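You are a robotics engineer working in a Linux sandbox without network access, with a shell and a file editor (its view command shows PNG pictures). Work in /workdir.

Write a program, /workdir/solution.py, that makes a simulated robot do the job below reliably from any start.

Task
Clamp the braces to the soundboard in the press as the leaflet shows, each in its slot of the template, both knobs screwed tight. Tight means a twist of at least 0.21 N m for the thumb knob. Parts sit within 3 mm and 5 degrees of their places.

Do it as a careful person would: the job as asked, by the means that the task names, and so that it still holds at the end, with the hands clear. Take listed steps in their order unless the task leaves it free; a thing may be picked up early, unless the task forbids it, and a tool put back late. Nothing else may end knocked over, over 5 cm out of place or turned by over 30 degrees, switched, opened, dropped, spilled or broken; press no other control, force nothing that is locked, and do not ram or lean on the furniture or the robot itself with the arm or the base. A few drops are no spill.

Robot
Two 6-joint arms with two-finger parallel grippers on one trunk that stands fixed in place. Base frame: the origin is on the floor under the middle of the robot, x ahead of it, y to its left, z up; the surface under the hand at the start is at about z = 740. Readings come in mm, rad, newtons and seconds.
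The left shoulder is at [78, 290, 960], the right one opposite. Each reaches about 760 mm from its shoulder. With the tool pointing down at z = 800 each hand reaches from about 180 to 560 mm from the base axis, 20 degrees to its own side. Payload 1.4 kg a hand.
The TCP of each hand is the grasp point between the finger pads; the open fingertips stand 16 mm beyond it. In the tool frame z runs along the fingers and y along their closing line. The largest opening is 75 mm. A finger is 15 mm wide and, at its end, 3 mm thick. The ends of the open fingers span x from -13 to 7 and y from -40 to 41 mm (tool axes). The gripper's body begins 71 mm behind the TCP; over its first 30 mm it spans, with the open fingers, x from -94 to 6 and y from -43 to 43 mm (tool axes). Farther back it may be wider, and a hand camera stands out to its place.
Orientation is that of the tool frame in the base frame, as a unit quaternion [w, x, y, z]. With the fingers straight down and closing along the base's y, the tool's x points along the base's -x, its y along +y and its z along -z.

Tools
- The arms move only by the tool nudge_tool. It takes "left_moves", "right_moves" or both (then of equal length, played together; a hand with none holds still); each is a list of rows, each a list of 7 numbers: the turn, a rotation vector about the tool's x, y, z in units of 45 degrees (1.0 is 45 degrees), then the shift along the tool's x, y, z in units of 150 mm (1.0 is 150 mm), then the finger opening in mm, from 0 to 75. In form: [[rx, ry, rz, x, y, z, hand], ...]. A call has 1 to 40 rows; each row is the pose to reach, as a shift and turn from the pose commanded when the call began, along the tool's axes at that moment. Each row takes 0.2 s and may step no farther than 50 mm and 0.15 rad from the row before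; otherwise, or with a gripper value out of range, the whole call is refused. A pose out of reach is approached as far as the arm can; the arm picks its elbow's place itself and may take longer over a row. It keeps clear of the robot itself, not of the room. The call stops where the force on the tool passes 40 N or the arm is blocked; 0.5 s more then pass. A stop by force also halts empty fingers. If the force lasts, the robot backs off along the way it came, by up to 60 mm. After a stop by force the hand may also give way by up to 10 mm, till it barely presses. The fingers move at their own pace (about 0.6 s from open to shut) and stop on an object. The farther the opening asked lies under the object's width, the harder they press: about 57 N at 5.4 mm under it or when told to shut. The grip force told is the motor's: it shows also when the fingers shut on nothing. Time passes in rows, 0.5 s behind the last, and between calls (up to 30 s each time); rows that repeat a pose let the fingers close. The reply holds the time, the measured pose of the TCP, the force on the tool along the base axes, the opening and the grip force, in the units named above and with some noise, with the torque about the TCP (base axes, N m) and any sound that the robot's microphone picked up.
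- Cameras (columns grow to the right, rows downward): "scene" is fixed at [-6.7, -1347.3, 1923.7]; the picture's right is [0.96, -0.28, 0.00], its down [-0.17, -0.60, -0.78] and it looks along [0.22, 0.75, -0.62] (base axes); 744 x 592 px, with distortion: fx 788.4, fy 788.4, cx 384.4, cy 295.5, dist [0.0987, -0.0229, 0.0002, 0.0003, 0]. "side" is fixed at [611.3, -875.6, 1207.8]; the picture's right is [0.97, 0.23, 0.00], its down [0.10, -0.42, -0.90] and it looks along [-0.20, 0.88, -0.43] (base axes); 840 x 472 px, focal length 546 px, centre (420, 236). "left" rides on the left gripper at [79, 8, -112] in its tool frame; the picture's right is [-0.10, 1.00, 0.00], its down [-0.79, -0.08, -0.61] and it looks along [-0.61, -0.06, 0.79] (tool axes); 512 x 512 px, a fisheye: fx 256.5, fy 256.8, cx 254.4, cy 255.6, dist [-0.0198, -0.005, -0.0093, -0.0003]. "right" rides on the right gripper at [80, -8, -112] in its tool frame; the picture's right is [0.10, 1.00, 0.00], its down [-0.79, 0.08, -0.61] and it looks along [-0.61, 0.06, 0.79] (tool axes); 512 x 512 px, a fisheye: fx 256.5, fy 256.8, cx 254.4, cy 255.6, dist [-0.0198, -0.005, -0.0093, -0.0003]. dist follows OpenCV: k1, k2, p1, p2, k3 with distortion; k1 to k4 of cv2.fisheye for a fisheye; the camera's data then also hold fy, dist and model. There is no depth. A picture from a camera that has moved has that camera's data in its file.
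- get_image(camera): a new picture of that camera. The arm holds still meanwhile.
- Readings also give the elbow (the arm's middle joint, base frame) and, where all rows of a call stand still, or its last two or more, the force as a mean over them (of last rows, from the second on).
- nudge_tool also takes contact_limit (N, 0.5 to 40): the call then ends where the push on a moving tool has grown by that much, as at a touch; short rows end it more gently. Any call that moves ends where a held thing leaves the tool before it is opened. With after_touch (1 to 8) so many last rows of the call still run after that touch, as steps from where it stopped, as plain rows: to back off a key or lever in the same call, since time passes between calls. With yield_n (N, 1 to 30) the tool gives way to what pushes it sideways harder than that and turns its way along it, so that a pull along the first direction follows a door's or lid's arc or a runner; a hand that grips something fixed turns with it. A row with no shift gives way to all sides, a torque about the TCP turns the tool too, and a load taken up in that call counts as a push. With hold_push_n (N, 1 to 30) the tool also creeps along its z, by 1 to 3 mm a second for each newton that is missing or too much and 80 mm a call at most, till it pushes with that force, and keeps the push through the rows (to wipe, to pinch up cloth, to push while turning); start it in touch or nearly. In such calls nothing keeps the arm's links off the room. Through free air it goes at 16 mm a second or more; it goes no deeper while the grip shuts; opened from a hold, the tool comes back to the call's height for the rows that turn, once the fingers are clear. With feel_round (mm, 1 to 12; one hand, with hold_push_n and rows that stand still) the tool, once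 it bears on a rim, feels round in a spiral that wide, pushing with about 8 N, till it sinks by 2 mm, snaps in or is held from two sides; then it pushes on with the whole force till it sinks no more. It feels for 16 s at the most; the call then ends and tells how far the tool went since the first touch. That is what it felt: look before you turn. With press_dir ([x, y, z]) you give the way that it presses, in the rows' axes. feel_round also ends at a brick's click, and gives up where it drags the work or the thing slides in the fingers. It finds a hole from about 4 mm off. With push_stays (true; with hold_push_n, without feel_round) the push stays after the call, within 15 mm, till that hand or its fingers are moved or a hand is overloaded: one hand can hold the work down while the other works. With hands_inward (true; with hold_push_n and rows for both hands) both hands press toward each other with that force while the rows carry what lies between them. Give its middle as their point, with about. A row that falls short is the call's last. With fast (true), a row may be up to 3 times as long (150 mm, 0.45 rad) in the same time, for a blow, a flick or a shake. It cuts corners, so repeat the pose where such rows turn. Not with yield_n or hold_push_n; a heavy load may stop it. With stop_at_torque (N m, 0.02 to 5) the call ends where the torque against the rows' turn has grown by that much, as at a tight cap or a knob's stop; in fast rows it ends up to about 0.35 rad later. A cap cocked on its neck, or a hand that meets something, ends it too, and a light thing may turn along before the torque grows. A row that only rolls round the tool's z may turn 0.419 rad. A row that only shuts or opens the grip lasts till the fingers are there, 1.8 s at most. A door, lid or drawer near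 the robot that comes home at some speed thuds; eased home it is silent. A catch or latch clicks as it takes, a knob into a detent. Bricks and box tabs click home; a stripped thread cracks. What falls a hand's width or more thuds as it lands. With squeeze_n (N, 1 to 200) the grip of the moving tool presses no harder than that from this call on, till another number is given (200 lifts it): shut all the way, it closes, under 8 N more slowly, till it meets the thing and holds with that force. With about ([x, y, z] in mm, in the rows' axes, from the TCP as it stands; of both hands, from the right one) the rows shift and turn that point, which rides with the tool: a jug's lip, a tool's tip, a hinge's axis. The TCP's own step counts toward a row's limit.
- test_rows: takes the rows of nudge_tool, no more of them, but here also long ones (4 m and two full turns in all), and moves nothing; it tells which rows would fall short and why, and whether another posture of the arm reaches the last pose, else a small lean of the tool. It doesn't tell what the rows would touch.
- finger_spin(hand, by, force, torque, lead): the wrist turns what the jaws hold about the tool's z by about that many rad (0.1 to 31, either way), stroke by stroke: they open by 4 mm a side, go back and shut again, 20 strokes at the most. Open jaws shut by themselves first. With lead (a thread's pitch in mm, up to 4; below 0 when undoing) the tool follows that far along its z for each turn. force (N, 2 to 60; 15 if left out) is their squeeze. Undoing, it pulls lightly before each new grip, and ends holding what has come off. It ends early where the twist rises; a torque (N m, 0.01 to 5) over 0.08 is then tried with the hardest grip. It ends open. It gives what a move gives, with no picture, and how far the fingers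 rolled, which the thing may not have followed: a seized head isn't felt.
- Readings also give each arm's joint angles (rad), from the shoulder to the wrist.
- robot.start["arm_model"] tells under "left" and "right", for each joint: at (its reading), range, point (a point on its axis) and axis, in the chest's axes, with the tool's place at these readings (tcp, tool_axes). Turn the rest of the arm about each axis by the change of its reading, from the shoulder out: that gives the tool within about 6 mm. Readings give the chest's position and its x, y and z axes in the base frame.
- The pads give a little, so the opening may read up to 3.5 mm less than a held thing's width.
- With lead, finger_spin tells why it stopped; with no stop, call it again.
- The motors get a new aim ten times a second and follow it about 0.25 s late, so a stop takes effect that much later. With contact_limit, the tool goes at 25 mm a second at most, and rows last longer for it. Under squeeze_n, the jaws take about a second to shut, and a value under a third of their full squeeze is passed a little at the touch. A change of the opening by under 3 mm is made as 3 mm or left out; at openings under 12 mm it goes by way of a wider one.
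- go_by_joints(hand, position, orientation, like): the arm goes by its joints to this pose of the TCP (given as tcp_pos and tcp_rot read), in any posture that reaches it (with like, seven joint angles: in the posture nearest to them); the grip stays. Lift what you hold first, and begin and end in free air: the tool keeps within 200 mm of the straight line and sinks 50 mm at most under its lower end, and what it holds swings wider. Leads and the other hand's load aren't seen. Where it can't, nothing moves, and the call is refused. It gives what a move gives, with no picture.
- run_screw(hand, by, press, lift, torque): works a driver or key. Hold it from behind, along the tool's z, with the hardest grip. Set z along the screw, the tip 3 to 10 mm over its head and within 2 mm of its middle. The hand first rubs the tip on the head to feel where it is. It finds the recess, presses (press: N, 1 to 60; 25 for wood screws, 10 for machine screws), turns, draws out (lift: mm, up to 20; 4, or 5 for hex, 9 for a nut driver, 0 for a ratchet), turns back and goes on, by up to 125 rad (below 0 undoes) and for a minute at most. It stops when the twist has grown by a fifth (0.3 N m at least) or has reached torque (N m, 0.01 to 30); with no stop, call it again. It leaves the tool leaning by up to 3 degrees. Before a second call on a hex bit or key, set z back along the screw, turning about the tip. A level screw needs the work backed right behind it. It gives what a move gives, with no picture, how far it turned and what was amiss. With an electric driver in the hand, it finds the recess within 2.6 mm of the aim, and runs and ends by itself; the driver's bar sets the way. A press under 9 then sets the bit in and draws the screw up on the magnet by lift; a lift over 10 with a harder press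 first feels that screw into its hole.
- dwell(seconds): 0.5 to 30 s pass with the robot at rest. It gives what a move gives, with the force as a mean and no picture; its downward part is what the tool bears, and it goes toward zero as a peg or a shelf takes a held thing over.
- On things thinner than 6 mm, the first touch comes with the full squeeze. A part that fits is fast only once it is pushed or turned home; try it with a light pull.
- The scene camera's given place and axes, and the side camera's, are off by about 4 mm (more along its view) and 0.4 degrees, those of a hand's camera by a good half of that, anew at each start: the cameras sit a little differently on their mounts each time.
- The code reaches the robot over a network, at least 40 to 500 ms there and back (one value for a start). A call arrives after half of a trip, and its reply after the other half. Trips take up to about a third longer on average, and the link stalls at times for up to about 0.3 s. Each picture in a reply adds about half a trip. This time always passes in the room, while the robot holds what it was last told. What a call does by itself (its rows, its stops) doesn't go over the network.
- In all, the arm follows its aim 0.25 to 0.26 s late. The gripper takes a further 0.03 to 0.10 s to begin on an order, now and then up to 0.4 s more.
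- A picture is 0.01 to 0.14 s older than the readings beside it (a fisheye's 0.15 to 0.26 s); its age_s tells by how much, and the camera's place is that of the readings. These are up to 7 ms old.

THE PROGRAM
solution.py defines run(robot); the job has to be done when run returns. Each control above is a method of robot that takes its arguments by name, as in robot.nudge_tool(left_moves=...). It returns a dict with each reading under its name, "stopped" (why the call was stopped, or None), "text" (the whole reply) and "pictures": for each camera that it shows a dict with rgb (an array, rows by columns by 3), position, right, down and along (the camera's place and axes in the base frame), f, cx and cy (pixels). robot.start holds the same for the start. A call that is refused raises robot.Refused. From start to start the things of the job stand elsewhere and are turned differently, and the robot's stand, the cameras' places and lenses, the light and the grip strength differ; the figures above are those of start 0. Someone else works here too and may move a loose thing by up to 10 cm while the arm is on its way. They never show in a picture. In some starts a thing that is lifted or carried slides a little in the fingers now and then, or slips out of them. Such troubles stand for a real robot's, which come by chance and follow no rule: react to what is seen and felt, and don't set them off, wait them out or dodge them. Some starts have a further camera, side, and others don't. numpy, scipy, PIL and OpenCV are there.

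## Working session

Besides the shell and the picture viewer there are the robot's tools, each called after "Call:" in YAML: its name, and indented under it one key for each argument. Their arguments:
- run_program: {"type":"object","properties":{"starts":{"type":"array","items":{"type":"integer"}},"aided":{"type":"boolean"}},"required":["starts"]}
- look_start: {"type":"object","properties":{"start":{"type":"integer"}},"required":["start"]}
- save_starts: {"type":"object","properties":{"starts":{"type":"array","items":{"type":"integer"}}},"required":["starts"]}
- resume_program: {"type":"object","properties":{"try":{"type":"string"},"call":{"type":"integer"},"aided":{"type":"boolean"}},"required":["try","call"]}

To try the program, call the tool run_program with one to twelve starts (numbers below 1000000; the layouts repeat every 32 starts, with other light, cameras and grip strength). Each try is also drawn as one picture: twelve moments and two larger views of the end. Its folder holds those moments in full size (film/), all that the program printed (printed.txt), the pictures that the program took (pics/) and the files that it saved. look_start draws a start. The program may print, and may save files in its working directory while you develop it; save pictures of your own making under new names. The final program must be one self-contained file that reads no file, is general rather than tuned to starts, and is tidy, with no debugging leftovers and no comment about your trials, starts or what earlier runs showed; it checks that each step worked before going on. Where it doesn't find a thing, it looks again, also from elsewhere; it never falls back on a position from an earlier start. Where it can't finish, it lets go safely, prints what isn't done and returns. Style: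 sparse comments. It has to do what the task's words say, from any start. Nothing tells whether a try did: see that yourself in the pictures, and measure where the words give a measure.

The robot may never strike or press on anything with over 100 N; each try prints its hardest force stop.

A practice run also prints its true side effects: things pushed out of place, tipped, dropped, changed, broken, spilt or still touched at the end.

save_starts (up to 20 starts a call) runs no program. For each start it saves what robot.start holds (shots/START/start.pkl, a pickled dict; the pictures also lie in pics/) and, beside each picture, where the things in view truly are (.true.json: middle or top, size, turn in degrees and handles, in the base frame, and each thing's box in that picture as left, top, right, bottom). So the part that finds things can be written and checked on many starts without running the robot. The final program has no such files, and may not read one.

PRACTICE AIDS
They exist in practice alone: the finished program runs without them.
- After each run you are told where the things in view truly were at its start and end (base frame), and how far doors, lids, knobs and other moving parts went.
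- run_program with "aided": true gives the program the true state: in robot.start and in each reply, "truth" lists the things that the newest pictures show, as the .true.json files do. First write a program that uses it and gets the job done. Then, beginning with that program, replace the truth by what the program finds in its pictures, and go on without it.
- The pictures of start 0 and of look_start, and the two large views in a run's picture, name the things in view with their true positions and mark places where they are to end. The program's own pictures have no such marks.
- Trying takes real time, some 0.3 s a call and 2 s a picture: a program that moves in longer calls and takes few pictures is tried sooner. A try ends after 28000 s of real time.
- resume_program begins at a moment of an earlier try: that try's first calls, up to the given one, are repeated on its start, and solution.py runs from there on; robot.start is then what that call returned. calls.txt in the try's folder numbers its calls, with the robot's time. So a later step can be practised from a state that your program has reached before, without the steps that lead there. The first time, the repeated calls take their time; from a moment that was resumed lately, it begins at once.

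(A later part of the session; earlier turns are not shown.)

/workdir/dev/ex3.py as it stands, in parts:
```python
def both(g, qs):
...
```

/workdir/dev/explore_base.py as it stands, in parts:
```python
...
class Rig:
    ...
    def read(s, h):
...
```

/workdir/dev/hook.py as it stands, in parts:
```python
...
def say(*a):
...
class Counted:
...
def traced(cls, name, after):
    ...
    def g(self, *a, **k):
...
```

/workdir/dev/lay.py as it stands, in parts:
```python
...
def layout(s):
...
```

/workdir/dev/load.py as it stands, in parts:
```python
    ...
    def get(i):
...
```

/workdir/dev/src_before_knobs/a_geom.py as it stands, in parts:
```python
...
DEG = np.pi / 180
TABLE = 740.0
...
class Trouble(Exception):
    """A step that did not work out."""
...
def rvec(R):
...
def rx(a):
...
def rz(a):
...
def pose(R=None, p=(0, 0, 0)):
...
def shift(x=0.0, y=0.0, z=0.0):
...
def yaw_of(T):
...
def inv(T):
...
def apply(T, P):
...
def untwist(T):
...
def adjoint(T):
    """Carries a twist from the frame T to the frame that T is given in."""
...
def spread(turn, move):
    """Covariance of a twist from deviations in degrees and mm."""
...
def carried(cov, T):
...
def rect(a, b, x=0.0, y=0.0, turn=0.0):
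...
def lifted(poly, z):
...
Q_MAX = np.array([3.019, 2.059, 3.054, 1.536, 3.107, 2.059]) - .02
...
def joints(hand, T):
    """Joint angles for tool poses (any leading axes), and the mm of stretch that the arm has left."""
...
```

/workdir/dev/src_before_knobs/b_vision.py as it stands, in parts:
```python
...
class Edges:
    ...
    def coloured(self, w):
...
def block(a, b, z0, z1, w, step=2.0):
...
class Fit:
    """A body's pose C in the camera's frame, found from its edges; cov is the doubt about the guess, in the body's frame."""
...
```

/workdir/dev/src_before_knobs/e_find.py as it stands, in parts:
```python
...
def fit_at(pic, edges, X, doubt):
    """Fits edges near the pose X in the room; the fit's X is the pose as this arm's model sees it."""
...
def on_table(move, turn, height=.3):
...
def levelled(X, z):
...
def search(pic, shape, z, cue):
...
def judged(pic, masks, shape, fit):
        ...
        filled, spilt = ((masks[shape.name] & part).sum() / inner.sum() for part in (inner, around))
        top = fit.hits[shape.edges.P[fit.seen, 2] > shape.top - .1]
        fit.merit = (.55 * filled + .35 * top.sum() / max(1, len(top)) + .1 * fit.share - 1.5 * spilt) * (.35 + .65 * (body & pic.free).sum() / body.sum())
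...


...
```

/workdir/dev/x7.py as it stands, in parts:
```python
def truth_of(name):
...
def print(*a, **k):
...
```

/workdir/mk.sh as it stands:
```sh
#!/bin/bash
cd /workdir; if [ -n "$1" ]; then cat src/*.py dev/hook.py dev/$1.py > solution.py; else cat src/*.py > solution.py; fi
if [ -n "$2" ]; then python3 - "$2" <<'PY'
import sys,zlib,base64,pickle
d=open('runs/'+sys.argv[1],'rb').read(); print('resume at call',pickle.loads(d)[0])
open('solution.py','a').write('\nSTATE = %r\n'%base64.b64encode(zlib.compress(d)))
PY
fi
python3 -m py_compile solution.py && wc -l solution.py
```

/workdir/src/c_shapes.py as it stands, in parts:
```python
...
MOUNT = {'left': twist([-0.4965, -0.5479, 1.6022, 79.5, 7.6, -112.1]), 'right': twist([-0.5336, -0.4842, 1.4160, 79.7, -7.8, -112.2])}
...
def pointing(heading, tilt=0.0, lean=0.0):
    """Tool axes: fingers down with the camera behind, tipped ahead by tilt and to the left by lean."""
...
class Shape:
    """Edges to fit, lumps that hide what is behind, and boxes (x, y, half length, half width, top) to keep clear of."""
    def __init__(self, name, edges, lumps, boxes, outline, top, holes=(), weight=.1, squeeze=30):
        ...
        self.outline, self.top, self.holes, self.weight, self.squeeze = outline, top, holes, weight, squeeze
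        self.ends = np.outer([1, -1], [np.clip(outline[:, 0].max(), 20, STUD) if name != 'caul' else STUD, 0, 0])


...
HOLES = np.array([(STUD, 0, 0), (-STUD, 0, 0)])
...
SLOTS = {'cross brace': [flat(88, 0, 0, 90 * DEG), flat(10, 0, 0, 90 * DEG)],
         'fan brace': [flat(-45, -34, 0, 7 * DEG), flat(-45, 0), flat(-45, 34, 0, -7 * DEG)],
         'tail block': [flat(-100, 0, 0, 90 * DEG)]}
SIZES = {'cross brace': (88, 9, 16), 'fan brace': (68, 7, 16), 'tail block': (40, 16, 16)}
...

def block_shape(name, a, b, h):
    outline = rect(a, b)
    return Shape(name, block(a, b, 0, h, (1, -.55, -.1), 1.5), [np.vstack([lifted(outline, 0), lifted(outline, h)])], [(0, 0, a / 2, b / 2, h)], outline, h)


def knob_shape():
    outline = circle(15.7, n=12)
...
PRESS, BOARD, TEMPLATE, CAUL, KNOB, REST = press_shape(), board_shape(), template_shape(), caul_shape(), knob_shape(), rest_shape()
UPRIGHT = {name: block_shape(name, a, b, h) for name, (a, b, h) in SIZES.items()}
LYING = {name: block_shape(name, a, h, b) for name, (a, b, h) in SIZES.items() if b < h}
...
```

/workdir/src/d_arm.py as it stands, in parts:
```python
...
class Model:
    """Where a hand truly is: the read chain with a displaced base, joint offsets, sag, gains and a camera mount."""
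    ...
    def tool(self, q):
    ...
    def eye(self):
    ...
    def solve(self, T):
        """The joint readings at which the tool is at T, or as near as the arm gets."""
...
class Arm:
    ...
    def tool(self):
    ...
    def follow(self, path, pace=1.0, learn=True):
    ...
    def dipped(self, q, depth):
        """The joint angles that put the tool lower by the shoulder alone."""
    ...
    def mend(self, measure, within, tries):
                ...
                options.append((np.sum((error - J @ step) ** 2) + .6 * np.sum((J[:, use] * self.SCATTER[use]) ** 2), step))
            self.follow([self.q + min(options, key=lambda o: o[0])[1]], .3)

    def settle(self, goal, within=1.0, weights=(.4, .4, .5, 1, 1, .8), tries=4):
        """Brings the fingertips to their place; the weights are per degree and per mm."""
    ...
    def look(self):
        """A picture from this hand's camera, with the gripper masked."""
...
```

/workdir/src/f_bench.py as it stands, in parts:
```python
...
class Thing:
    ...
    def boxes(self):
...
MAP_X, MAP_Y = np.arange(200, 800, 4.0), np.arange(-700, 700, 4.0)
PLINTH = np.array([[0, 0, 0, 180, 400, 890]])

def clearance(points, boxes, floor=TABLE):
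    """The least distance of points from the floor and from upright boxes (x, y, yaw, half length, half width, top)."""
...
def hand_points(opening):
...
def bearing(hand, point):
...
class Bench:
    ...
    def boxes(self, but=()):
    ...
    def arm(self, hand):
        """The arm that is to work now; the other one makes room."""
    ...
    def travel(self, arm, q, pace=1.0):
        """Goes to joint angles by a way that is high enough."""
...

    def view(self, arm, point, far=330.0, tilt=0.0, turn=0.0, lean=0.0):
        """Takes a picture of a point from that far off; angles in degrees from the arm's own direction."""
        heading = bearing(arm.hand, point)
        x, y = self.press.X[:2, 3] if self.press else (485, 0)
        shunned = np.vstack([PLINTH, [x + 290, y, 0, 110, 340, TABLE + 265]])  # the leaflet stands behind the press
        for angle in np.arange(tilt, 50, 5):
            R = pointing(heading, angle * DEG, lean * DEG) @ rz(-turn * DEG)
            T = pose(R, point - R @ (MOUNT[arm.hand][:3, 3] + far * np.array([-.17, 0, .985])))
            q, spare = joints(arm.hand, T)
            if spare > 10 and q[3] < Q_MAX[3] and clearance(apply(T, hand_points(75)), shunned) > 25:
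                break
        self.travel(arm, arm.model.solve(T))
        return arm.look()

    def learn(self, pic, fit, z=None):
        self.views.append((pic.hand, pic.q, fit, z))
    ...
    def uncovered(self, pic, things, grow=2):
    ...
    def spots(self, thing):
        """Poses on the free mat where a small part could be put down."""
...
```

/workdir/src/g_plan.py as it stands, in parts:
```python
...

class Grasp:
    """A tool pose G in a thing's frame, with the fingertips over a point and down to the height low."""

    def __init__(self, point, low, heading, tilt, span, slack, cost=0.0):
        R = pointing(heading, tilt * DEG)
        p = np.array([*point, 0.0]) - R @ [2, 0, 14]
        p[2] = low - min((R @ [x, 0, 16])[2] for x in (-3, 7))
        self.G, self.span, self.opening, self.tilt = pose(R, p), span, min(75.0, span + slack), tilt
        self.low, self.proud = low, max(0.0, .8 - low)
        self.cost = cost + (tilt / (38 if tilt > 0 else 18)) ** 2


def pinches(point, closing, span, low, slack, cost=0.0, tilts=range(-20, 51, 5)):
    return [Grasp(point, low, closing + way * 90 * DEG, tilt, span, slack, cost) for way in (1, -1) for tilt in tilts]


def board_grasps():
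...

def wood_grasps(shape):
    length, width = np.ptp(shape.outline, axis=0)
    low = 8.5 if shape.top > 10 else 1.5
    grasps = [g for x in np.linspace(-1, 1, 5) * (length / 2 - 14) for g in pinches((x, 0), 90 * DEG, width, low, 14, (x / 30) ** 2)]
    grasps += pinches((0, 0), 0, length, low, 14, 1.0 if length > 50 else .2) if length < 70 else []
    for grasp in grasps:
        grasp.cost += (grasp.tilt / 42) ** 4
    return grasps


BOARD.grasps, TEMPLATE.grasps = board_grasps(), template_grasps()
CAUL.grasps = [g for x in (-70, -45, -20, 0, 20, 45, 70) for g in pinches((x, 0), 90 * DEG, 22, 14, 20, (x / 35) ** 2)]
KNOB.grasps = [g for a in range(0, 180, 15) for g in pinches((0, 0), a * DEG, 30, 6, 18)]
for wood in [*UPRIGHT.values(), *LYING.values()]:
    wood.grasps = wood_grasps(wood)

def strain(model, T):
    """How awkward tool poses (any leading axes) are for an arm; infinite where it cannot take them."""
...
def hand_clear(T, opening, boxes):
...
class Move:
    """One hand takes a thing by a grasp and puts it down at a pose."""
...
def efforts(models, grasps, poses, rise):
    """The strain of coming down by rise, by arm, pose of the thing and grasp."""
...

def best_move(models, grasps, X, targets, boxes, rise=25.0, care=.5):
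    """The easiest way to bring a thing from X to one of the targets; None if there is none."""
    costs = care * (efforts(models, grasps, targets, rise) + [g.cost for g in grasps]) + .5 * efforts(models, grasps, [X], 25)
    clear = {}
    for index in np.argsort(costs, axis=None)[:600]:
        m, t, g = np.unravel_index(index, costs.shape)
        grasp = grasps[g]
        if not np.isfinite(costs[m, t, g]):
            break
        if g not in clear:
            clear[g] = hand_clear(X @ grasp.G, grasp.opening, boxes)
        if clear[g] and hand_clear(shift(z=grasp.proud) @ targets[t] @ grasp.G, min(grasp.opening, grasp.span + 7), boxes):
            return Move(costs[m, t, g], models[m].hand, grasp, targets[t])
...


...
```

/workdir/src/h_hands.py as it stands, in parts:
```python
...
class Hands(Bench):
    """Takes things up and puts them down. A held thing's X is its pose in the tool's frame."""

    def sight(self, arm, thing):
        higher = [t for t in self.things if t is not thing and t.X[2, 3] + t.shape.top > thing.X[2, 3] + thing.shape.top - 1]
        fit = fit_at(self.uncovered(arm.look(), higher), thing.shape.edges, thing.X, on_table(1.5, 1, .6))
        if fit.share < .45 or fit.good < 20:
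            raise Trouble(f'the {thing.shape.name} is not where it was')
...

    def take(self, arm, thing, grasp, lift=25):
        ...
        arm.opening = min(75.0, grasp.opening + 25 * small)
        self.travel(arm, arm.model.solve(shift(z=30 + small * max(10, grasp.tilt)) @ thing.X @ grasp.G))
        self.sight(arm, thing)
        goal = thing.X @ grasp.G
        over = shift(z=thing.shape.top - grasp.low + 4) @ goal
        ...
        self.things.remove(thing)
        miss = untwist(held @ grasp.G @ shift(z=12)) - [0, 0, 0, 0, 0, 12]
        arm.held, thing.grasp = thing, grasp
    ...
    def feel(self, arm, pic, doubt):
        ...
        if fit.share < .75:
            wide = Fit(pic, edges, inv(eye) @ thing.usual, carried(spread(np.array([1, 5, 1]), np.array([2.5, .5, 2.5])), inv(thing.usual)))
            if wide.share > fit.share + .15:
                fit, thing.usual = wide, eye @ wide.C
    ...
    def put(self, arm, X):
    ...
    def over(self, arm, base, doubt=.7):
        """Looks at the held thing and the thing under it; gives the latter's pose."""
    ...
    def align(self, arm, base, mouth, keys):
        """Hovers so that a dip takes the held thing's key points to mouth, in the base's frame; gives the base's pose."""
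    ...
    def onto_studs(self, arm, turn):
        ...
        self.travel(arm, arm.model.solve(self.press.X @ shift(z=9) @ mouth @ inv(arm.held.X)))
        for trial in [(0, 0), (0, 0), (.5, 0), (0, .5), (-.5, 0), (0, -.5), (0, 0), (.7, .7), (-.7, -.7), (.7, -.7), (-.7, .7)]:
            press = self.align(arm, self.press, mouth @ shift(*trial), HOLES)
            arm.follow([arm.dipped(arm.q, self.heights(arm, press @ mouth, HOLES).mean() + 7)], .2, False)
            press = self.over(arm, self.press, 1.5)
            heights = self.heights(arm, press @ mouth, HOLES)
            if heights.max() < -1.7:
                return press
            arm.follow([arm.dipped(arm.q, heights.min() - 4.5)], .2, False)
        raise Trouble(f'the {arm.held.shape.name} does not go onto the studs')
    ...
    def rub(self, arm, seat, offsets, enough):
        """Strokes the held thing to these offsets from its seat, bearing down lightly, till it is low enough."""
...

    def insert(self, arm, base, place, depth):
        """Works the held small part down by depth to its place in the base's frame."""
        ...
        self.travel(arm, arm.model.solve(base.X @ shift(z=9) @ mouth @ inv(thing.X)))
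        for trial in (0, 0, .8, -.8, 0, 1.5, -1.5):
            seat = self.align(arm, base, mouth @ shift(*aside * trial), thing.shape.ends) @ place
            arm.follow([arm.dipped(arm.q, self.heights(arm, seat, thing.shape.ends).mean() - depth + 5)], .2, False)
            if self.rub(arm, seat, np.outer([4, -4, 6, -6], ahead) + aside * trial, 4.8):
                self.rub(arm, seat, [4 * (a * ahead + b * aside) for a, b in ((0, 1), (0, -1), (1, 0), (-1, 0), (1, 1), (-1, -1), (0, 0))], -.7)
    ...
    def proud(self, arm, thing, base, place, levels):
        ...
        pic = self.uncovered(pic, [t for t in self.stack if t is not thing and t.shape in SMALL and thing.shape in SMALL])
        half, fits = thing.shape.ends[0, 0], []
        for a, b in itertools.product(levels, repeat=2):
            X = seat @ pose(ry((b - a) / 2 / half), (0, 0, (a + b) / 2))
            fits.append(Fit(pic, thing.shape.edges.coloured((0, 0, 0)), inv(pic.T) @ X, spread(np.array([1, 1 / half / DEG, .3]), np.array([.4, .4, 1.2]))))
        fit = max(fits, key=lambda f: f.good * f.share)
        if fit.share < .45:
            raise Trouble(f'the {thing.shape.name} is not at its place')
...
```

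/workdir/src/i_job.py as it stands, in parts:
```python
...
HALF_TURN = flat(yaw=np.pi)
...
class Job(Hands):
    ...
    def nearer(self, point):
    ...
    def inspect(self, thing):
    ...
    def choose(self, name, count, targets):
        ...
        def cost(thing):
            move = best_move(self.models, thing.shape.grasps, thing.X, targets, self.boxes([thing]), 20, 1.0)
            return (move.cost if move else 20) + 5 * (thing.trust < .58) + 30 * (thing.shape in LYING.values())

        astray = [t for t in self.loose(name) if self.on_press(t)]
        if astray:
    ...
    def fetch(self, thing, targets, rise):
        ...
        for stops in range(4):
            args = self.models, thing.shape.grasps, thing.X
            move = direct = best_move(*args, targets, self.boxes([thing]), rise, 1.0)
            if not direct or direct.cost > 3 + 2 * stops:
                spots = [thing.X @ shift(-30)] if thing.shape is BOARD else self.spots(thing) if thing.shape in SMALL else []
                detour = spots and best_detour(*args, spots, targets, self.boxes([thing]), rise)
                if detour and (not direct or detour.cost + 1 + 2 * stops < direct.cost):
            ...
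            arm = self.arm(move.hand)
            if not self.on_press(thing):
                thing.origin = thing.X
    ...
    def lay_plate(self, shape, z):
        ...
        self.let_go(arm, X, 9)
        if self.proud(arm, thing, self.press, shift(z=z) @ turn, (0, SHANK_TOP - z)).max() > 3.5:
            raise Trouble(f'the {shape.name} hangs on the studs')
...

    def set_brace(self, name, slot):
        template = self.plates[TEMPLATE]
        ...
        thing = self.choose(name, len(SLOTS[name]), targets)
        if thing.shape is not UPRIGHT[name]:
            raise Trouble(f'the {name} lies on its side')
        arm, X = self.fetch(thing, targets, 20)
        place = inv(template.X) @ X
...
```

View /workdir/v1.png

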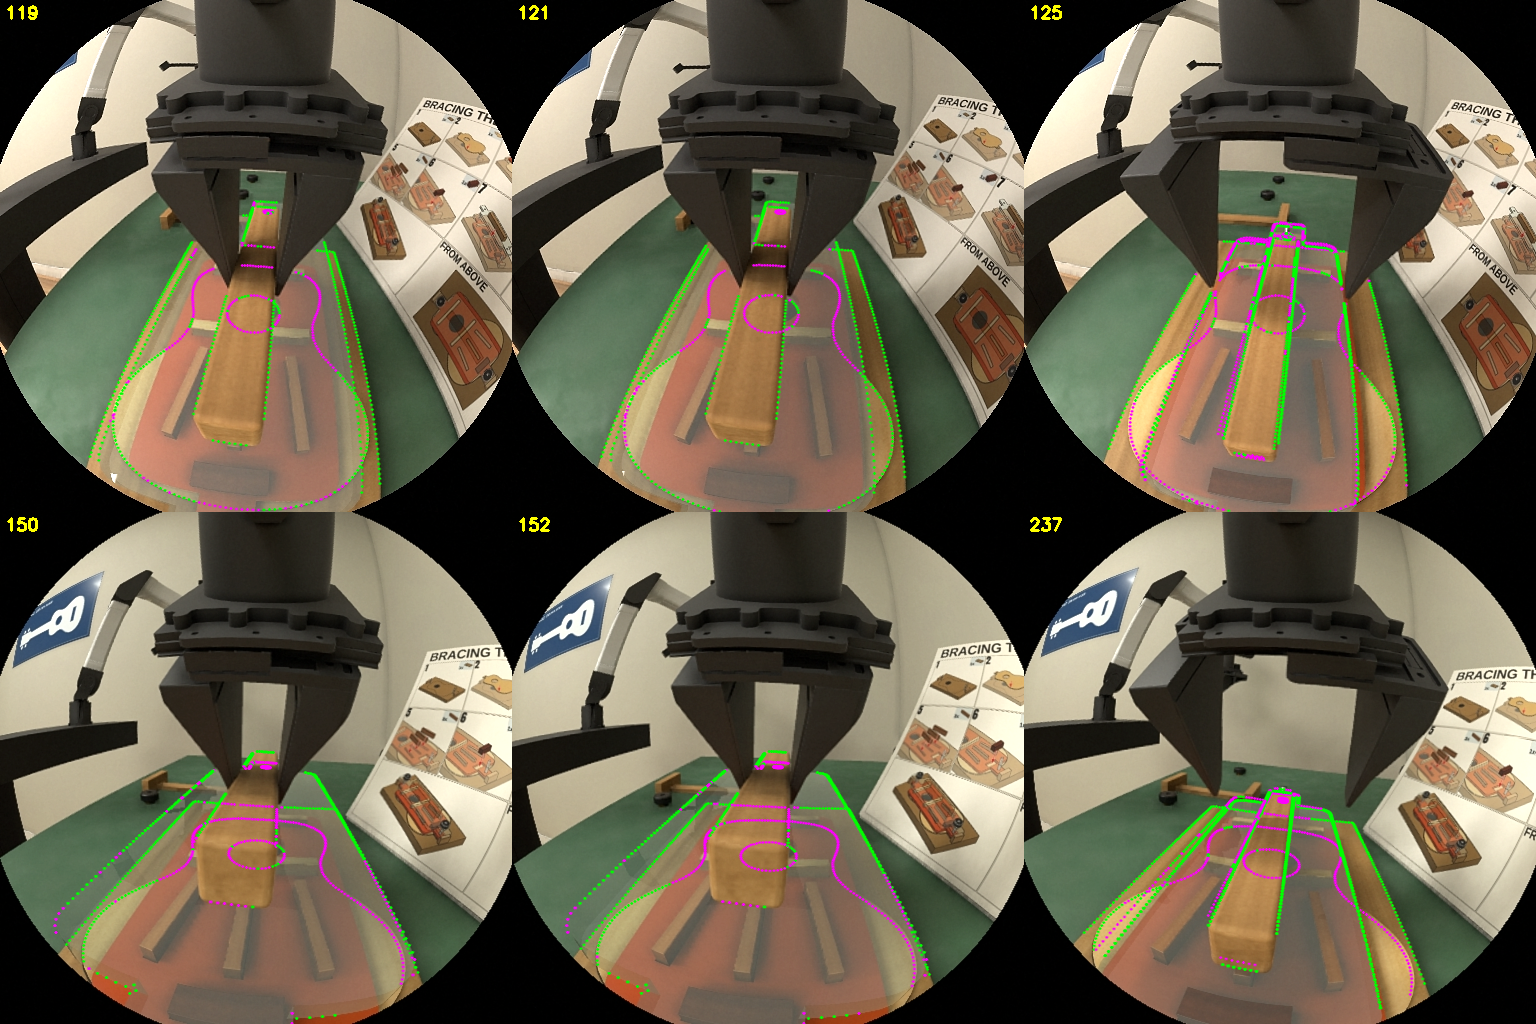

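```bash
cd /workdir && python3 - <<'E'
import re
def sub(f,a,b,n=1):
    s=open('src/'+f).read(); assert s.count(a)>=1,(f,a); assert n==0 or s.count(a)==n,(f,a,s.count(a)); open('src/'+f,'w').write(s.replace(a,b))
open('dev/sub.py','w').write('''def sub(f,a,b,n=1):
    s=open('/workdir/src/'+f).read(); assert s.count(a)>=1,(f,a); assert n==0 or s.count(a)==n,(f,a,s.count(a)); open('/workdir/src/'+f,'w').write(s.replace(a,b))
def swap(f,name,new):
    import re
    s=open('/workdir/src/'+f).read()
    m=re.search(r'^( *)(def|class) '+name+r'\\b.*\\n(?:(?:\\1 +.*)?\\n)*',s,re.M); assert m,name
    old=m.group(0); tail=old[len(old.rstrip('\\n')):]
    open('/workdir/src/'+f,'w').write(s[:m.start()]+(new.strip('\\n')+tail if new.strip() else '')+s[m.end():])
''')
exec(open('dev/sub.py').read())
swap('c_shapes.py','block_shape','''
def block_shape(name, a, b, h):
    outline, hue = rect(a, b), (1, -.55, -.1)
    edges = block(a, b, 1.4, h - .3, hue, 1.5) if h >= b else block(a, b - 1.7, 0, h, hue, 1.5)
    return Shape(name, edges, [np.vstack([lifted(outline, 0), lifted(outline, h)])], [(0, 0, a / 2, b / 2, h)], outline, h, squeeze=40)
''')
sub('e_find.py',"> shape.top - .1]","> shape.top - 1]")
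sub('f_bench.py',"PLINTH = np.array([[0, 0, 0, 180, 400, 890]])","PLINTH = np.array([[0, 0, 0, 183, 438, 890], [60, 300, 0, 75, 75, 1050], [60, -300, 0, 75, 75, 1050]])")
swap('f_bench.py','view','''
    def view(self, arm, point, far=330.0, tilt=0.0, turn=0.0, lean=0.0):
        """Takes a picture of a point from that far off; angles in degrees from the arm's own direction."""
        x, y = self.press.X[:2, 3] if self.press else (485, 0)
        shunned = np.vstack([PLINTH, [x + 290, y, 0, 110, 340, TABLE + 265]])  # the leaflet stands behind the press

        def flaw(T):
            q, spare = joints(arm.hand, T)
            return max(0, 10 - spare) + max(0, q[3] - Q_MAX[3]) / DEG + max(0, 25 - clearance(apply(T, hand_points(75)), shunned))

        turns = [pointing(bearing(arm.hand, point), angle * DEG, lean * DEG) @ rz(-turn * DEG) for angle in [*np.arange(tilt, 50, 5), -10, -20]]
        poses = [pose(R, point - R @ (MOUNT[arm.hand][:3, 3] + far * np.array([-.17, 0, .985]))) for R in turns]
        self.travel(arm, arm.model.solve(min(poses, key=flaw)))
        return arm.look()
''')
sub('d_arm.py',"""            self.follow([self.q + min(options, key=lambda o: o[0])[1]], .3)
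""","""            left, step = min(options, key=lambda o: o[0])
            if left > error @ error:
                break
            self.follow([self.q + step], .3)
""")
E
cat > /tmp/a.py <<'E'
exec(open('/workdir/dev/lay.py').read())
models=[Model('left'),Model('right')]
for s in range(32):
    try: L=layout(s)
    except Exception as e:
        print(s,'nolayout',e); continue
    out=[]
    for k,X,tilt in L['small']:
        shape=KNOB if 'knob' in k else (LYING if tilt>45 else UPRIGHT)[k]
        own=np.array([g.cost for g in shape.grasps])
        e=(own+efforts(models,shape.grasps,[X],25)).min()
        if e>3 or tilt>45: out.append(f"{k[:5]}{'L'*(tilt>45)}@{X[0,3]:.0f},{X[1,3]:.0f},{yaw_of(X)/DEG:.0f}:{e:.1f}")
    print(s,L['press'][:2,3],len(L['small']),*out)
E
python3 /tmp/a.py
```

```text
0 [485.  90.] 8 tail @695,-229,-65:3.6
1 [585. -10.] 8 fan b@742,-472,-179:7.5
2 [485.  40.] 8
3 [ 535. -110.] 8 fan b@679,-385,24:3.2 fan b@605,-583,-141:3.6
4 [585.  40.] 8 fan b@683,-476,21:4.9 tail @751,-240,97:8.7
5 [535.  40.] 8 fan b@650,-159,-88:3.1 fan bL@549,-413,14:0.6 tail @712,-337,11:3.7
6 [535.  40.] 8 fan b@654,-187,86:3.1
7 [485. -60.] 8
8 [585. -10.] 8 fan b@719,-224,-127:inf fan b@738,-417,-175:5.3
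9 [535.  40.] 8 fan b@662,-342,-114:3.2
10 [485.  90.] 8
11 [635.  40.] 8 fan b@758,-458,149:inf fan b@753,-274,-50:inf
12 [485. -60.] 8 cross@707,-438,103:inf
13 [585. -10.] 8 cross@652,-300,81:inf fan b@715,-429,-100:5.5 fan b@712,-261,-42:9.2
14 [535.  40.] 8 fan b@699,-333,-162:3.2
15 [485. -10.] 8
16 [535. -10.] 8 fan b@749,-224,61:inf tail @646,-497,115:4.4
17 [585. -10.] 8 fan b@734,-400,70:6.8 fan b@653,-524,11:3.6
18 [585.  40.] 8
19 [535. -60.] 8
20 [485. -10.] 8 fan bL@500,-462,-14:0.4
21 [485. -10.] 8
22 [535.  40.] 8 fan b@705,-389,52:5.8
23 [485.  40.] 8
24 [535. -60.] 8 fan bL@602,-517,160:1.5
25 [ 535. -110.] 8 cross@668,-577,80:inf
26 [ 485. -110.] 8 fan b@667,-442,-149:4.3
27 [485.  40.] 8
28 [485. -60.] 8
29 [535.  90.] 8 cross@663,-366,-118:inf cross@674,-265,130:5.7
30 [535. -10.] 8 cross@746,-471,154:6.4 fan b@686,-346,123:5.0
31 [535.  90.] 8 cross@694,-206,-40:7.1
```

```bash
cd /workdir && python3 - <<'E'
exec(open('dev/sub.py').read())
swap('g_plan.py','Grasp','''
class Grasp:
    """A tool pose G in a thing's frame, with the fingertips over a point and down to the height low.

    The hand comes in at A, which leans about the thing's length where the arm would not reach otherwise.
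    """

    def __init__(self, point, low, heading, tilt, span, slack, cost=0.0, lean=0.0):
        R = pointing(heading, tilt * DEG)
        p = np.array([*point, 0.0]) - R @ [2, 0, 14]
        p[2] = low - min((R @ [x, 0, 16])[2] for x in (-3, 7))
        self.G, self.span, self.opening, self.tilt = pose(R, p), span, min(75.0, span + slack), tilt
        self.A = shift(z=low + 3) @ pose(rx(lean * DEG)) @ shift(z=-low - 3) @ self.G
        self.low, self.proud = low, max(0.0, .8 - low)
        self.cost = cost + (tilt / (38 if tilt > 0 else 18)) ** 2 + (lean / 12) ** 2
''')
swap('g_plan.py','pinches','''
def pinches(point, closing, span, low, slack, cost=0.0, tilts=range(-20, 51, 5), lean=0.0):
    return [Grasp(point, low, closing + way * 90 * DEG, tilt, span, slack, cost, lean) for way in (1, -1) for tilt in tilts]
''')
swap('g_plan.py','wood_grasps','''
def wood_grasps(shape):
    """The grasps that are fit for the work, and rougher ones that only serve to bring the part nearer."""
    length, width = np.ptp(shape.outline, axis=0)
    low, xs = 8.5 if shape.top > 10 else 1.5, np.linspace(-1, 1, 5) * (length / 2 - 14)
    grasps = [g for x in xs for g in pinches((x, 0), 90 * DEG, width, low, 14, (x / 30) ** 2)]
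    grasps += pinches((0, 0), 0, length, low, 14, 1.0 if length > 50 else .2) if length < 70 else []
    for grasp in grasps:
        grasp.cost += (grasp.tilt / 42) ** 4
    leans = [(x, lean) for x in xs[::2] for lean in (-32, -24, -16, -8, 8, 16, 24, 32)]
    rough = [g for x, lean in leans for g in pinches((x, 0), 90 * DEG, width, 3 + abs(lean) / 5, 15, 2.0, range(0, 49, 8), lean)]
    if shape.top > 10:
        return grasps, rough
    return pinches((0, 0), 0, length, low, 14, tilts=(45, -32)) if length < 70 else [], grasps + rough
''')
sub('g_plan.py',"    wood.grasps = wood_grasps(wood)","    wood.grasps, wood.rough = wood_grasps(wood)")
sub('c_shapes.py',"        self.ends =","        self.grasps, self.rough = [], []\n        self.ends =")
swap('g_plan.py','efforts','''
def efforts(models, grasps, poses, rise=25.0, taking=False):
    """The strain of coming down by rise, by arm, pose of the thing and grasp."""
    T = np.array(poses)[:, None] @ np.array([g.A if taking else g.G for g in grasps]).reshape(-1, 4, 4)
    return np.array([np.maximum(strain(model, T), strain(model, shift(z=rise) @ T)) for model in models])


def takeable(models, grasps, X, boxes):
    """Those of the grasps that an arm can take at X, and the strain for each arm."""
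    strains = efforts(models, grasps, [X], taking=True)
    keep = [k for k, g in enumerate(grasps) if np.isfinite(strains[..., k]).any() and hand_clear(X @ g.A, g.opening, boxes)]
    return [grasps[k] for k in keep], strains[..., keep]
''')
swap('g_plan.py','best_move','''
def best_move(models, grasps, X, targets, boxes, rise=25.0, care=.5):
    """The easiest way to bring a thing from X to one of the targets; None if there is none."""
    grasps, taking = takeable(models, grasps, X, boxes)
    costs = care * (efforts(models, grasps, targets, rise) + [g.cost for g in grasps]) + .5 * taking
    for index in np.argsort(costs, axis=None)[:600]:
        m, t, g = np.unravel_index(index, costs.shape)
        grasp = grasps[g]
        if np.isfinite(costs[m, t, g]) and hand_clear(shift(z=grasp.proud) @ targets[t] @ grasp.G, min(grasp.opening, grasp.span + 7), boxes):
            return Move(costs[m, t, g], models[m].hand, grasp, targets[t])
    return None
''')
swap('g_plan.py','best_detour','''
def best_detour(models, shape, X, spots, targets, boxes, rise):
    """The first of two moves that lead to a target by way of one of the spots, with the cost of both."""
    early, taking = takeable(models, shape.grasps + shape.rough, X, boxes)
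    first = .5 * ([g.cost for g in early] + taking + efforts(models, early, spots)).min((0, 2), initial=np.inf)
    ending = [g.cost for g in shape.grasps] + efforts(models, shape.grasps, targets, rise).min(1, keepdims=True)
    second = (ending + .5 * efforts(models, shape.grasps, spots)).min((0, 2), initial=50)
    moves = []
    for s in np.argsort(first + second)[:10]:
        there = best_move(models, early, X, [spots[s]], boxes)
        if there:
            on = best_move(models, shape.grasps, spots[s], targets, boxes, rise, 1.0)
            there.cost += on.cost if on else 50
            moves.append(there)
    return min(moves, key=lambda m: m.cost, default=None)
''')
sub('i_job.py',"""            args = self.models, thing.shape.grasps, thing.X
            move = direct = best_move(*args, targets, self.boxes([thing]), rise, 1.0)
""","""            boxes = self.boxes([thing])
            move = direct = best_move(self.models, thing.shape.grasps, thing.X, targets, boxes, rise, 1.0)
""")
sub('i_job.py',"best_detour(*args, spots, targets, self.boxes([thing]), rise)","best_detour(self.models, thing.shape, thing.X, spots, targets, boxes, rise)")
sub('i_job.py',"""        if thing.shape is not UPRIGHT[name]:
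            raise Trouble(f'the {name} lies on its side')
""","""        while thing.shape is not UPRIGHT[name]:
            thing = self.stand_up(thing)
""")
sub('i_job.py',"""    def set_brace(self""","""    def stand_up(self, thing):
        \"\"\"Rolls a brace that lies on its side, held by its ends, so far that it comes to stand when let go.\"\"\"
        rolls = [shift(z=8.6) @ pose(rx(way * 77 * DEG)) @ shift(z=-thing.shape.top / 2) for way in (1, -1)]
        arm, X = self.fetch(thing, [spot @ roll for spot in self.spots(thing) for roll in rolls], 20)
        self.put(arm, X)
        thing.X = levelled(X, TABLE)
        return self.inspect(thing)

    def set_brace(self""")
sub('i_job.py',"max() > 3.5:","max() > 4.3:")
sub('i_job.py',"""            move = best_move(self.models, thing.shape.grasps, thing.X, targets, self.boxes([thing]), 20, 1.0)
""","""            move = best_move(self.models, UPRIGHT.get(name, KNOB).grasps, thing.X, targets, self.boxes([thing]), 20, 1.0)
""")
sub('h_hands.py',"""        fit = fit_at(self.uncovered(arm.look(), higher), thing.shape.edges, thing.X, on_table(1.5, 1, .6))
""","""        fit = fit_at(self.uncovered(arm.look(), higher), self.exposed(thing.shape, thing.X), thing.X, on_table(1.5, 1, .6))
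""")
sub('h_hands.py',"""    def sight(self""","""    def on_press(self, X):
        return X[2, 3] > TABLE + 15 and (np.abs((inv(self.press.X) @ X)[:2, 3]) < (170, 100)).all()

    def exposed(self, shape, X):
        \"\"\"The edges of a shape at X that a slot of the template does not hide.\"\"\"
        if shape.name in SIZES and self.on_press(X):
            return shape.edges[apply(inv(self.press.X) @ X, shape.edges.P)[:, 2] > BOARD.top + TEMPLATE.top + 1]
        return shape.edges

    def sight(self""")
swap('i_job.py','on_press','')
sub('i_job.py',"self.on_press(t)","self.on_press(t.X)")
sub('i_job.py',"self.on_press(thing)","self.on_press(thing.X)",2)
sub('h_hands.py',"@ thing.X @ grasp.G))","@ thing.X @ grasp.A))")
sub('h_hands.py',"goal = thing.X @ grasp.G","goal = thing.X @ grasp.A")
sub('h_hands.py',"untwist(held @ grasp.G @","untwist(held @ grasp.A @")
sub('h_hands.py',"""            wide = Fit(pic, edges, inv(eye) @ thing.usual, carried(spread(np.array([1, 5, 1]), np.array([2.5, .5, 2.5])), inv(thing.usual)))
""","""            slips = np.array([adjoint(shift(z=12))[:, 1] * 5 * DEG, np.r_[0, 0, 0, 3 * arm.tool()[2, :3] * [1, 0, 1]]])
            wide = Fit(pic, edges, inv(eye) @ thing.usual, carried(spread(.8, .4) + slips.T @ slips, inv(thing.usual)))
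""")
sub('h_hands.py',"""        for trial in [(0, 0), (0, 0), (.5, 0), (0, .5), (-.5, 0), (0, -.5), (0, 0), (.7, .7), (-.7, -.7), (.7, -.7), (-.7, .7)]:
            press = self.align(arm, self.press, mouth @ shift(*trial), HOLES)
            arm.follow([arm.dipped(arm.q, self.heights(arm, press @ mouth, HOLES).mean() + 7)], .2, False)
            press = self.over(arm, self.press, 1.5)
            heights = self.heights(arm, press @ mouth, HOLES)
            if heights.max() < -1.7:
                return press
""","""        for aside in (0, 0, .5, -.5, 0, 1, -1, 0):
            press = self.align(arm, self.press, mouth @ shift(y=aside), HOLES)
            arm.follow([arm.dipped(arm.q, self.heights(arm, press @ mouth, HOLES).mean() + 7)], .2, False)
            for strokes in ([], [(4, aside), (-4, aside)], [(0, 3), (0, -3)]):
                self.rub(arm, press @ mouth, strokes, -3)
                press = self.over(arm, self.press, 1.5)
                heights = self.heights(arm, press @ mouth, HOLES)
                if heights.max() < -1.7:
                    return press
""")
sub('h_hands.py',"""        for trial in (0, 0, .8, -.8, 0, 1.5, -1.5):
""","""        for trial in (0, 0, .8, -.8, 0, 1.5, -1.5):
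            if thing.grasp.span > 35:
                self.sound(arm, base, mouth @ shift(*-7 * ahead))
""")
sub('h_hands.py',"""    def insert(self""","""    def sound(self, arm, base, beside):
        \"\"\"Sets the held brace down beside its slot; the touch tells how far off it is along the line of sight.\"\"\"
        thing = arm.held
        level = self.over(arm, base) @ beside
        arm.settle(shift(z=4) @ level @ inv(thing.X), 1.5, tries=3)
        arm.follow([arm.dipped(arm.q, self.heights(arm, level, thing.shape.ends).mean() + 6)], .2, False)
        height = self.heights(arm, self.over(arm, base) @ beside, thing.shape.ends).min()
        ray = thing.X[:3, 3] - arm.model.eye()[:3, 3]
        if abs(height) < 3:
            thing.X = thing.usual = shift(*-height * ray / (arm.tool()[2, :3] @ ray)) @ thing.X
        arm.follow([arm.dipped(arm.q, -5)], .2, False)

    def insert(self""")
sub('h_hands.py',"""            fits.append(Fit(pic, thing.shape.edges.coloured((0, 0, 0)), inv(pic.T) @ X, spread(np.array([1, 1 / half / DEG, .3]), np.array([.4, .4, 1.2]))))
        fit = max(fits, key=lambda f: f.good * f.share)
""","""            fits.append(Fit(pic, edges, inv(pic.T) @ X, spread(np.array([1, 1 / half / DEG, .3]), np.array([.4, .4, 1.2]))))
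        fit = max(fits, key=lambda f: f.good * f.share * (1.2 if f is fits[0] else 1))
""")
sub('h_hands.py',"""        half, fits = thing.shape.ends[0, 0], []
""","""        edges, half, fits = self.exposed(thing.shape, seat).coloured((0, 0, 0)), thing.shape.ends[0, 0], []
""")
E
sed -i 's/lambda self, r, n, arm, thing, grasp: say(.took./lambda self, r, n, arm, thing, grasp, *a: say("took", f"@{arm.tool()[0, 3]:.0f},{arm.tool()[1, 3]:.0f}", "lean", round(np.linalg.norm(rvec(grasp.A[:3, :3] @ grasp.G[:3, :3].T)) \/ DEG)/' dev/x7.py
cat > /tmp/a.py <<'E'
exec(open('/workdir/dev/lay.py').read())
models=[Model('left'),Model('right')]
for s in range(32):
    L=layout(s)
    out=[]
    for k,X,tilt in L['small']:
        shape=KNOB if 'knob' in k else (LYING if tilt>45 else UPRIGHT)[k]
        own=np.array([g.cost for g in shape.grasps])
        e=(own+efforts(models,shape.grasps,[X],25)).min()
        if e>4 or tilt>45:
            G,st=takeable(models,shape.grasps+shape.rough,X,PLINTH)
            if not G: out.append(k+' NONE'); continue
            c=(st+[g.cost for g in G]).min((0,1)); g=G[c.argmin()]
            out.append(f"{k[:5]}{'L'*(tilt>45)}@{X[0,3]:.0f},{X[1,3]:.0f},{yaw_of(X)/DEG:.0f}:{c.min():.1f} t{g.tilt} l{np.linalg.norm(rvec(g.A[:3,:3]@g.G[:3,:3].T))/DEG:.0f} sp{joints('right',X@g.A)[1]:.0f} |")
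    if out: print(s,*out)
E
python3 /tmp/a.py
```

```text
1 fan b@742,-472,-179:7.0 t48 l8 sp12 |
4 fan b@683,-476,21:4.5 t48 l8 sp48 | tail @751,-240,97:8.7 t50 l0 sp8 |
5 fan bL@549,-413,14:0.6 t20 l0 sp71 |
8 fan b@719,-224,-127:6.1 t48 l16 sp36 | fan b@738,-417,-175:5.1 t48 l8 sp28 |
11 fan b@758,-458,149:9.9 t48 l24 sp15 | fan b@753,-274,-50:9.4 t48 l24 sp18 |
12 cross@707,-438,103:8.6 t40 l24 sp22 |
13 cross@652,-300,81:5.7 t0 l16 sp20 | fan b@715,-429,-100:5.5 t50 l0 sp34 | fan b@712,-261,-42:5.2 t48 l8 sp26 |
16 fan b@749,-224,61:10.1 t48 l24 sp14 | tail @646,-497,115:4.4 t40 l8 sp32 |
17 fan b@734,-400,70:6.8 t50 l0 sp17 |
20 fan bL@500,-462,-14:0.4 t15 l0 sp87 |
22 fan b@705,-389,52:5.8 t50 l0 sp28 |
24 fan bL@602,-517,160:1.5 t30 l0 sp49 |
25 cross@668,-577,80:11.3 t24 l32 sp20 |
26 fan b@667,-442,-149:4.2 t40 l8 sp39 |
29 cross@663,-366,-118:5.4 t32 l16 sp33 | cross@674,-265,130:4.3 t40 l8 sp35 |
30 cross@746,-471,154:5.8 t48 l8 sp19 | fan b@686,-346,123:4.8 t48 l8 sp34 |
31 cross@694,-206,-40:4.7 t48 l8 sp37 |
```

```bash
cd /workdir && cat >> dev/x7.py <<'E'


_sound = Hands.sound


def sound_(self, arm, base, beside):
    before = arm.held.X[:3, 3].copy()
    _sound(self, arm, base, beside)
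    say('   sound', arm.held.X[:3, 3] - before)


Hands.sound = sound_
traced(Job, 'stand_up', lambda self, r, n, thing: say('stood', r.shape.top, truth_of(thing.shape.name)))
traced(Hands, 'put', lambda self, r, n, arm, X: say('put', untwist(X)))
E
cat > /tmp/a.py <<'E'
exec(open('/workdir/dev/lay.py').read())
models=[Model('left'),Model('right')]
for s,pick in ((5,'lying'),(24,'lying'),(25,'far'),(16,'far')):
    L=layout(s)
    b=object.__new__(Job); b.models=models; b.mat=np.ones((len(MAP_Y),len(MAP_X)),bool); b.mat[MAP_Y>-100]=False;b.mat[MAP_Y<-600]=False; b.mat[:,:3]=False
    b.press=Thing(PRESS,L['press']); b.things=[b.press,Thing(REST,levelled(L['template'],740))]; b.stack=[]
    sm=[Thing(KNOB if 'knob' in k else (LYING if tilt>45 else UPRIGHT)[k],X) for k,X,tilt in L['small']]
    b.things+=sm
    t=next(t for t in sm if t.shape.top<10) if pick=='lying' else max([t for t in sm if t.shape is not KNOB],key=lambda t:np.linalg.norm(t.X[:2,3]-[60,-300]))
    t0=time.time(); spots=b.spots(t)
    if pick=='lying':
        rolls = [shift(z=8.6) @ pose(rx(way * 77 * DEG)) @ shift(z=-t.shape.top / 2) for way in (1, -1)]
        targets=[spot@r for spot in spots for r in rolls]
    else: targets=[b.press.X@shift(z=2)@SLOTS[t.shape.name][0]@h for h in (np.eye(4),HALF_TURN)]
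    boxes=b.boxes([t])
    d=best_move(models,t.shape.grasps,t.X,targets,boxes,20,1.0); m=best_detour(models,t.shape,t.X,spots,targets,boxes,20)
    print(s,len(spots),t.X[:2,3],[x and (round(x.cost,1),x.hand,x.grasp.tilt,x.grasp.span,untwist(x.to)) for x in (d,m)],round(time.time()-t0,1))
E
python3 /tmp/a.py
```

```text
5 1320 [ 549. -413.] [(np.float64(1.5), 'right', 45, np.float64(68.0), array([   1.33,   -0.23,   -0.29,  293.17, -340.8 ,  747.81])), (np.float64(1.8), 'right', 20, np.float64(16.0), array([   0. ,    0. ,    0.7,  324. , -344. ,  740. ]))] 2.0
24 1104 [ 602. -517.] [None, (np.float64(2.2), 'right', 30, np.float64(16.0), array([  -0.  ,   -0.  ,   -2.79,  292.  , -440.  ,  740.  ]))] 1.5
25 748 [ 668. -577.] [None, (np.float64(9.4), 'right', 32, np.float64(9.0), array([  -0.  ,   -0.  ,   -2.79,  324.  , -248.  ,  740.  ]))] 0.7
16 1106 [ 749. -224.] [None, (np.float64(7.4), 'right', 48, np.float64(7.0), array([   0. ,    0. ,   -1.4,  292. , -472. ,  740. ]))] 1.2
```

```bash
cd /workdir && ./mk.sh x7
```

```text
1943 solution.py
```

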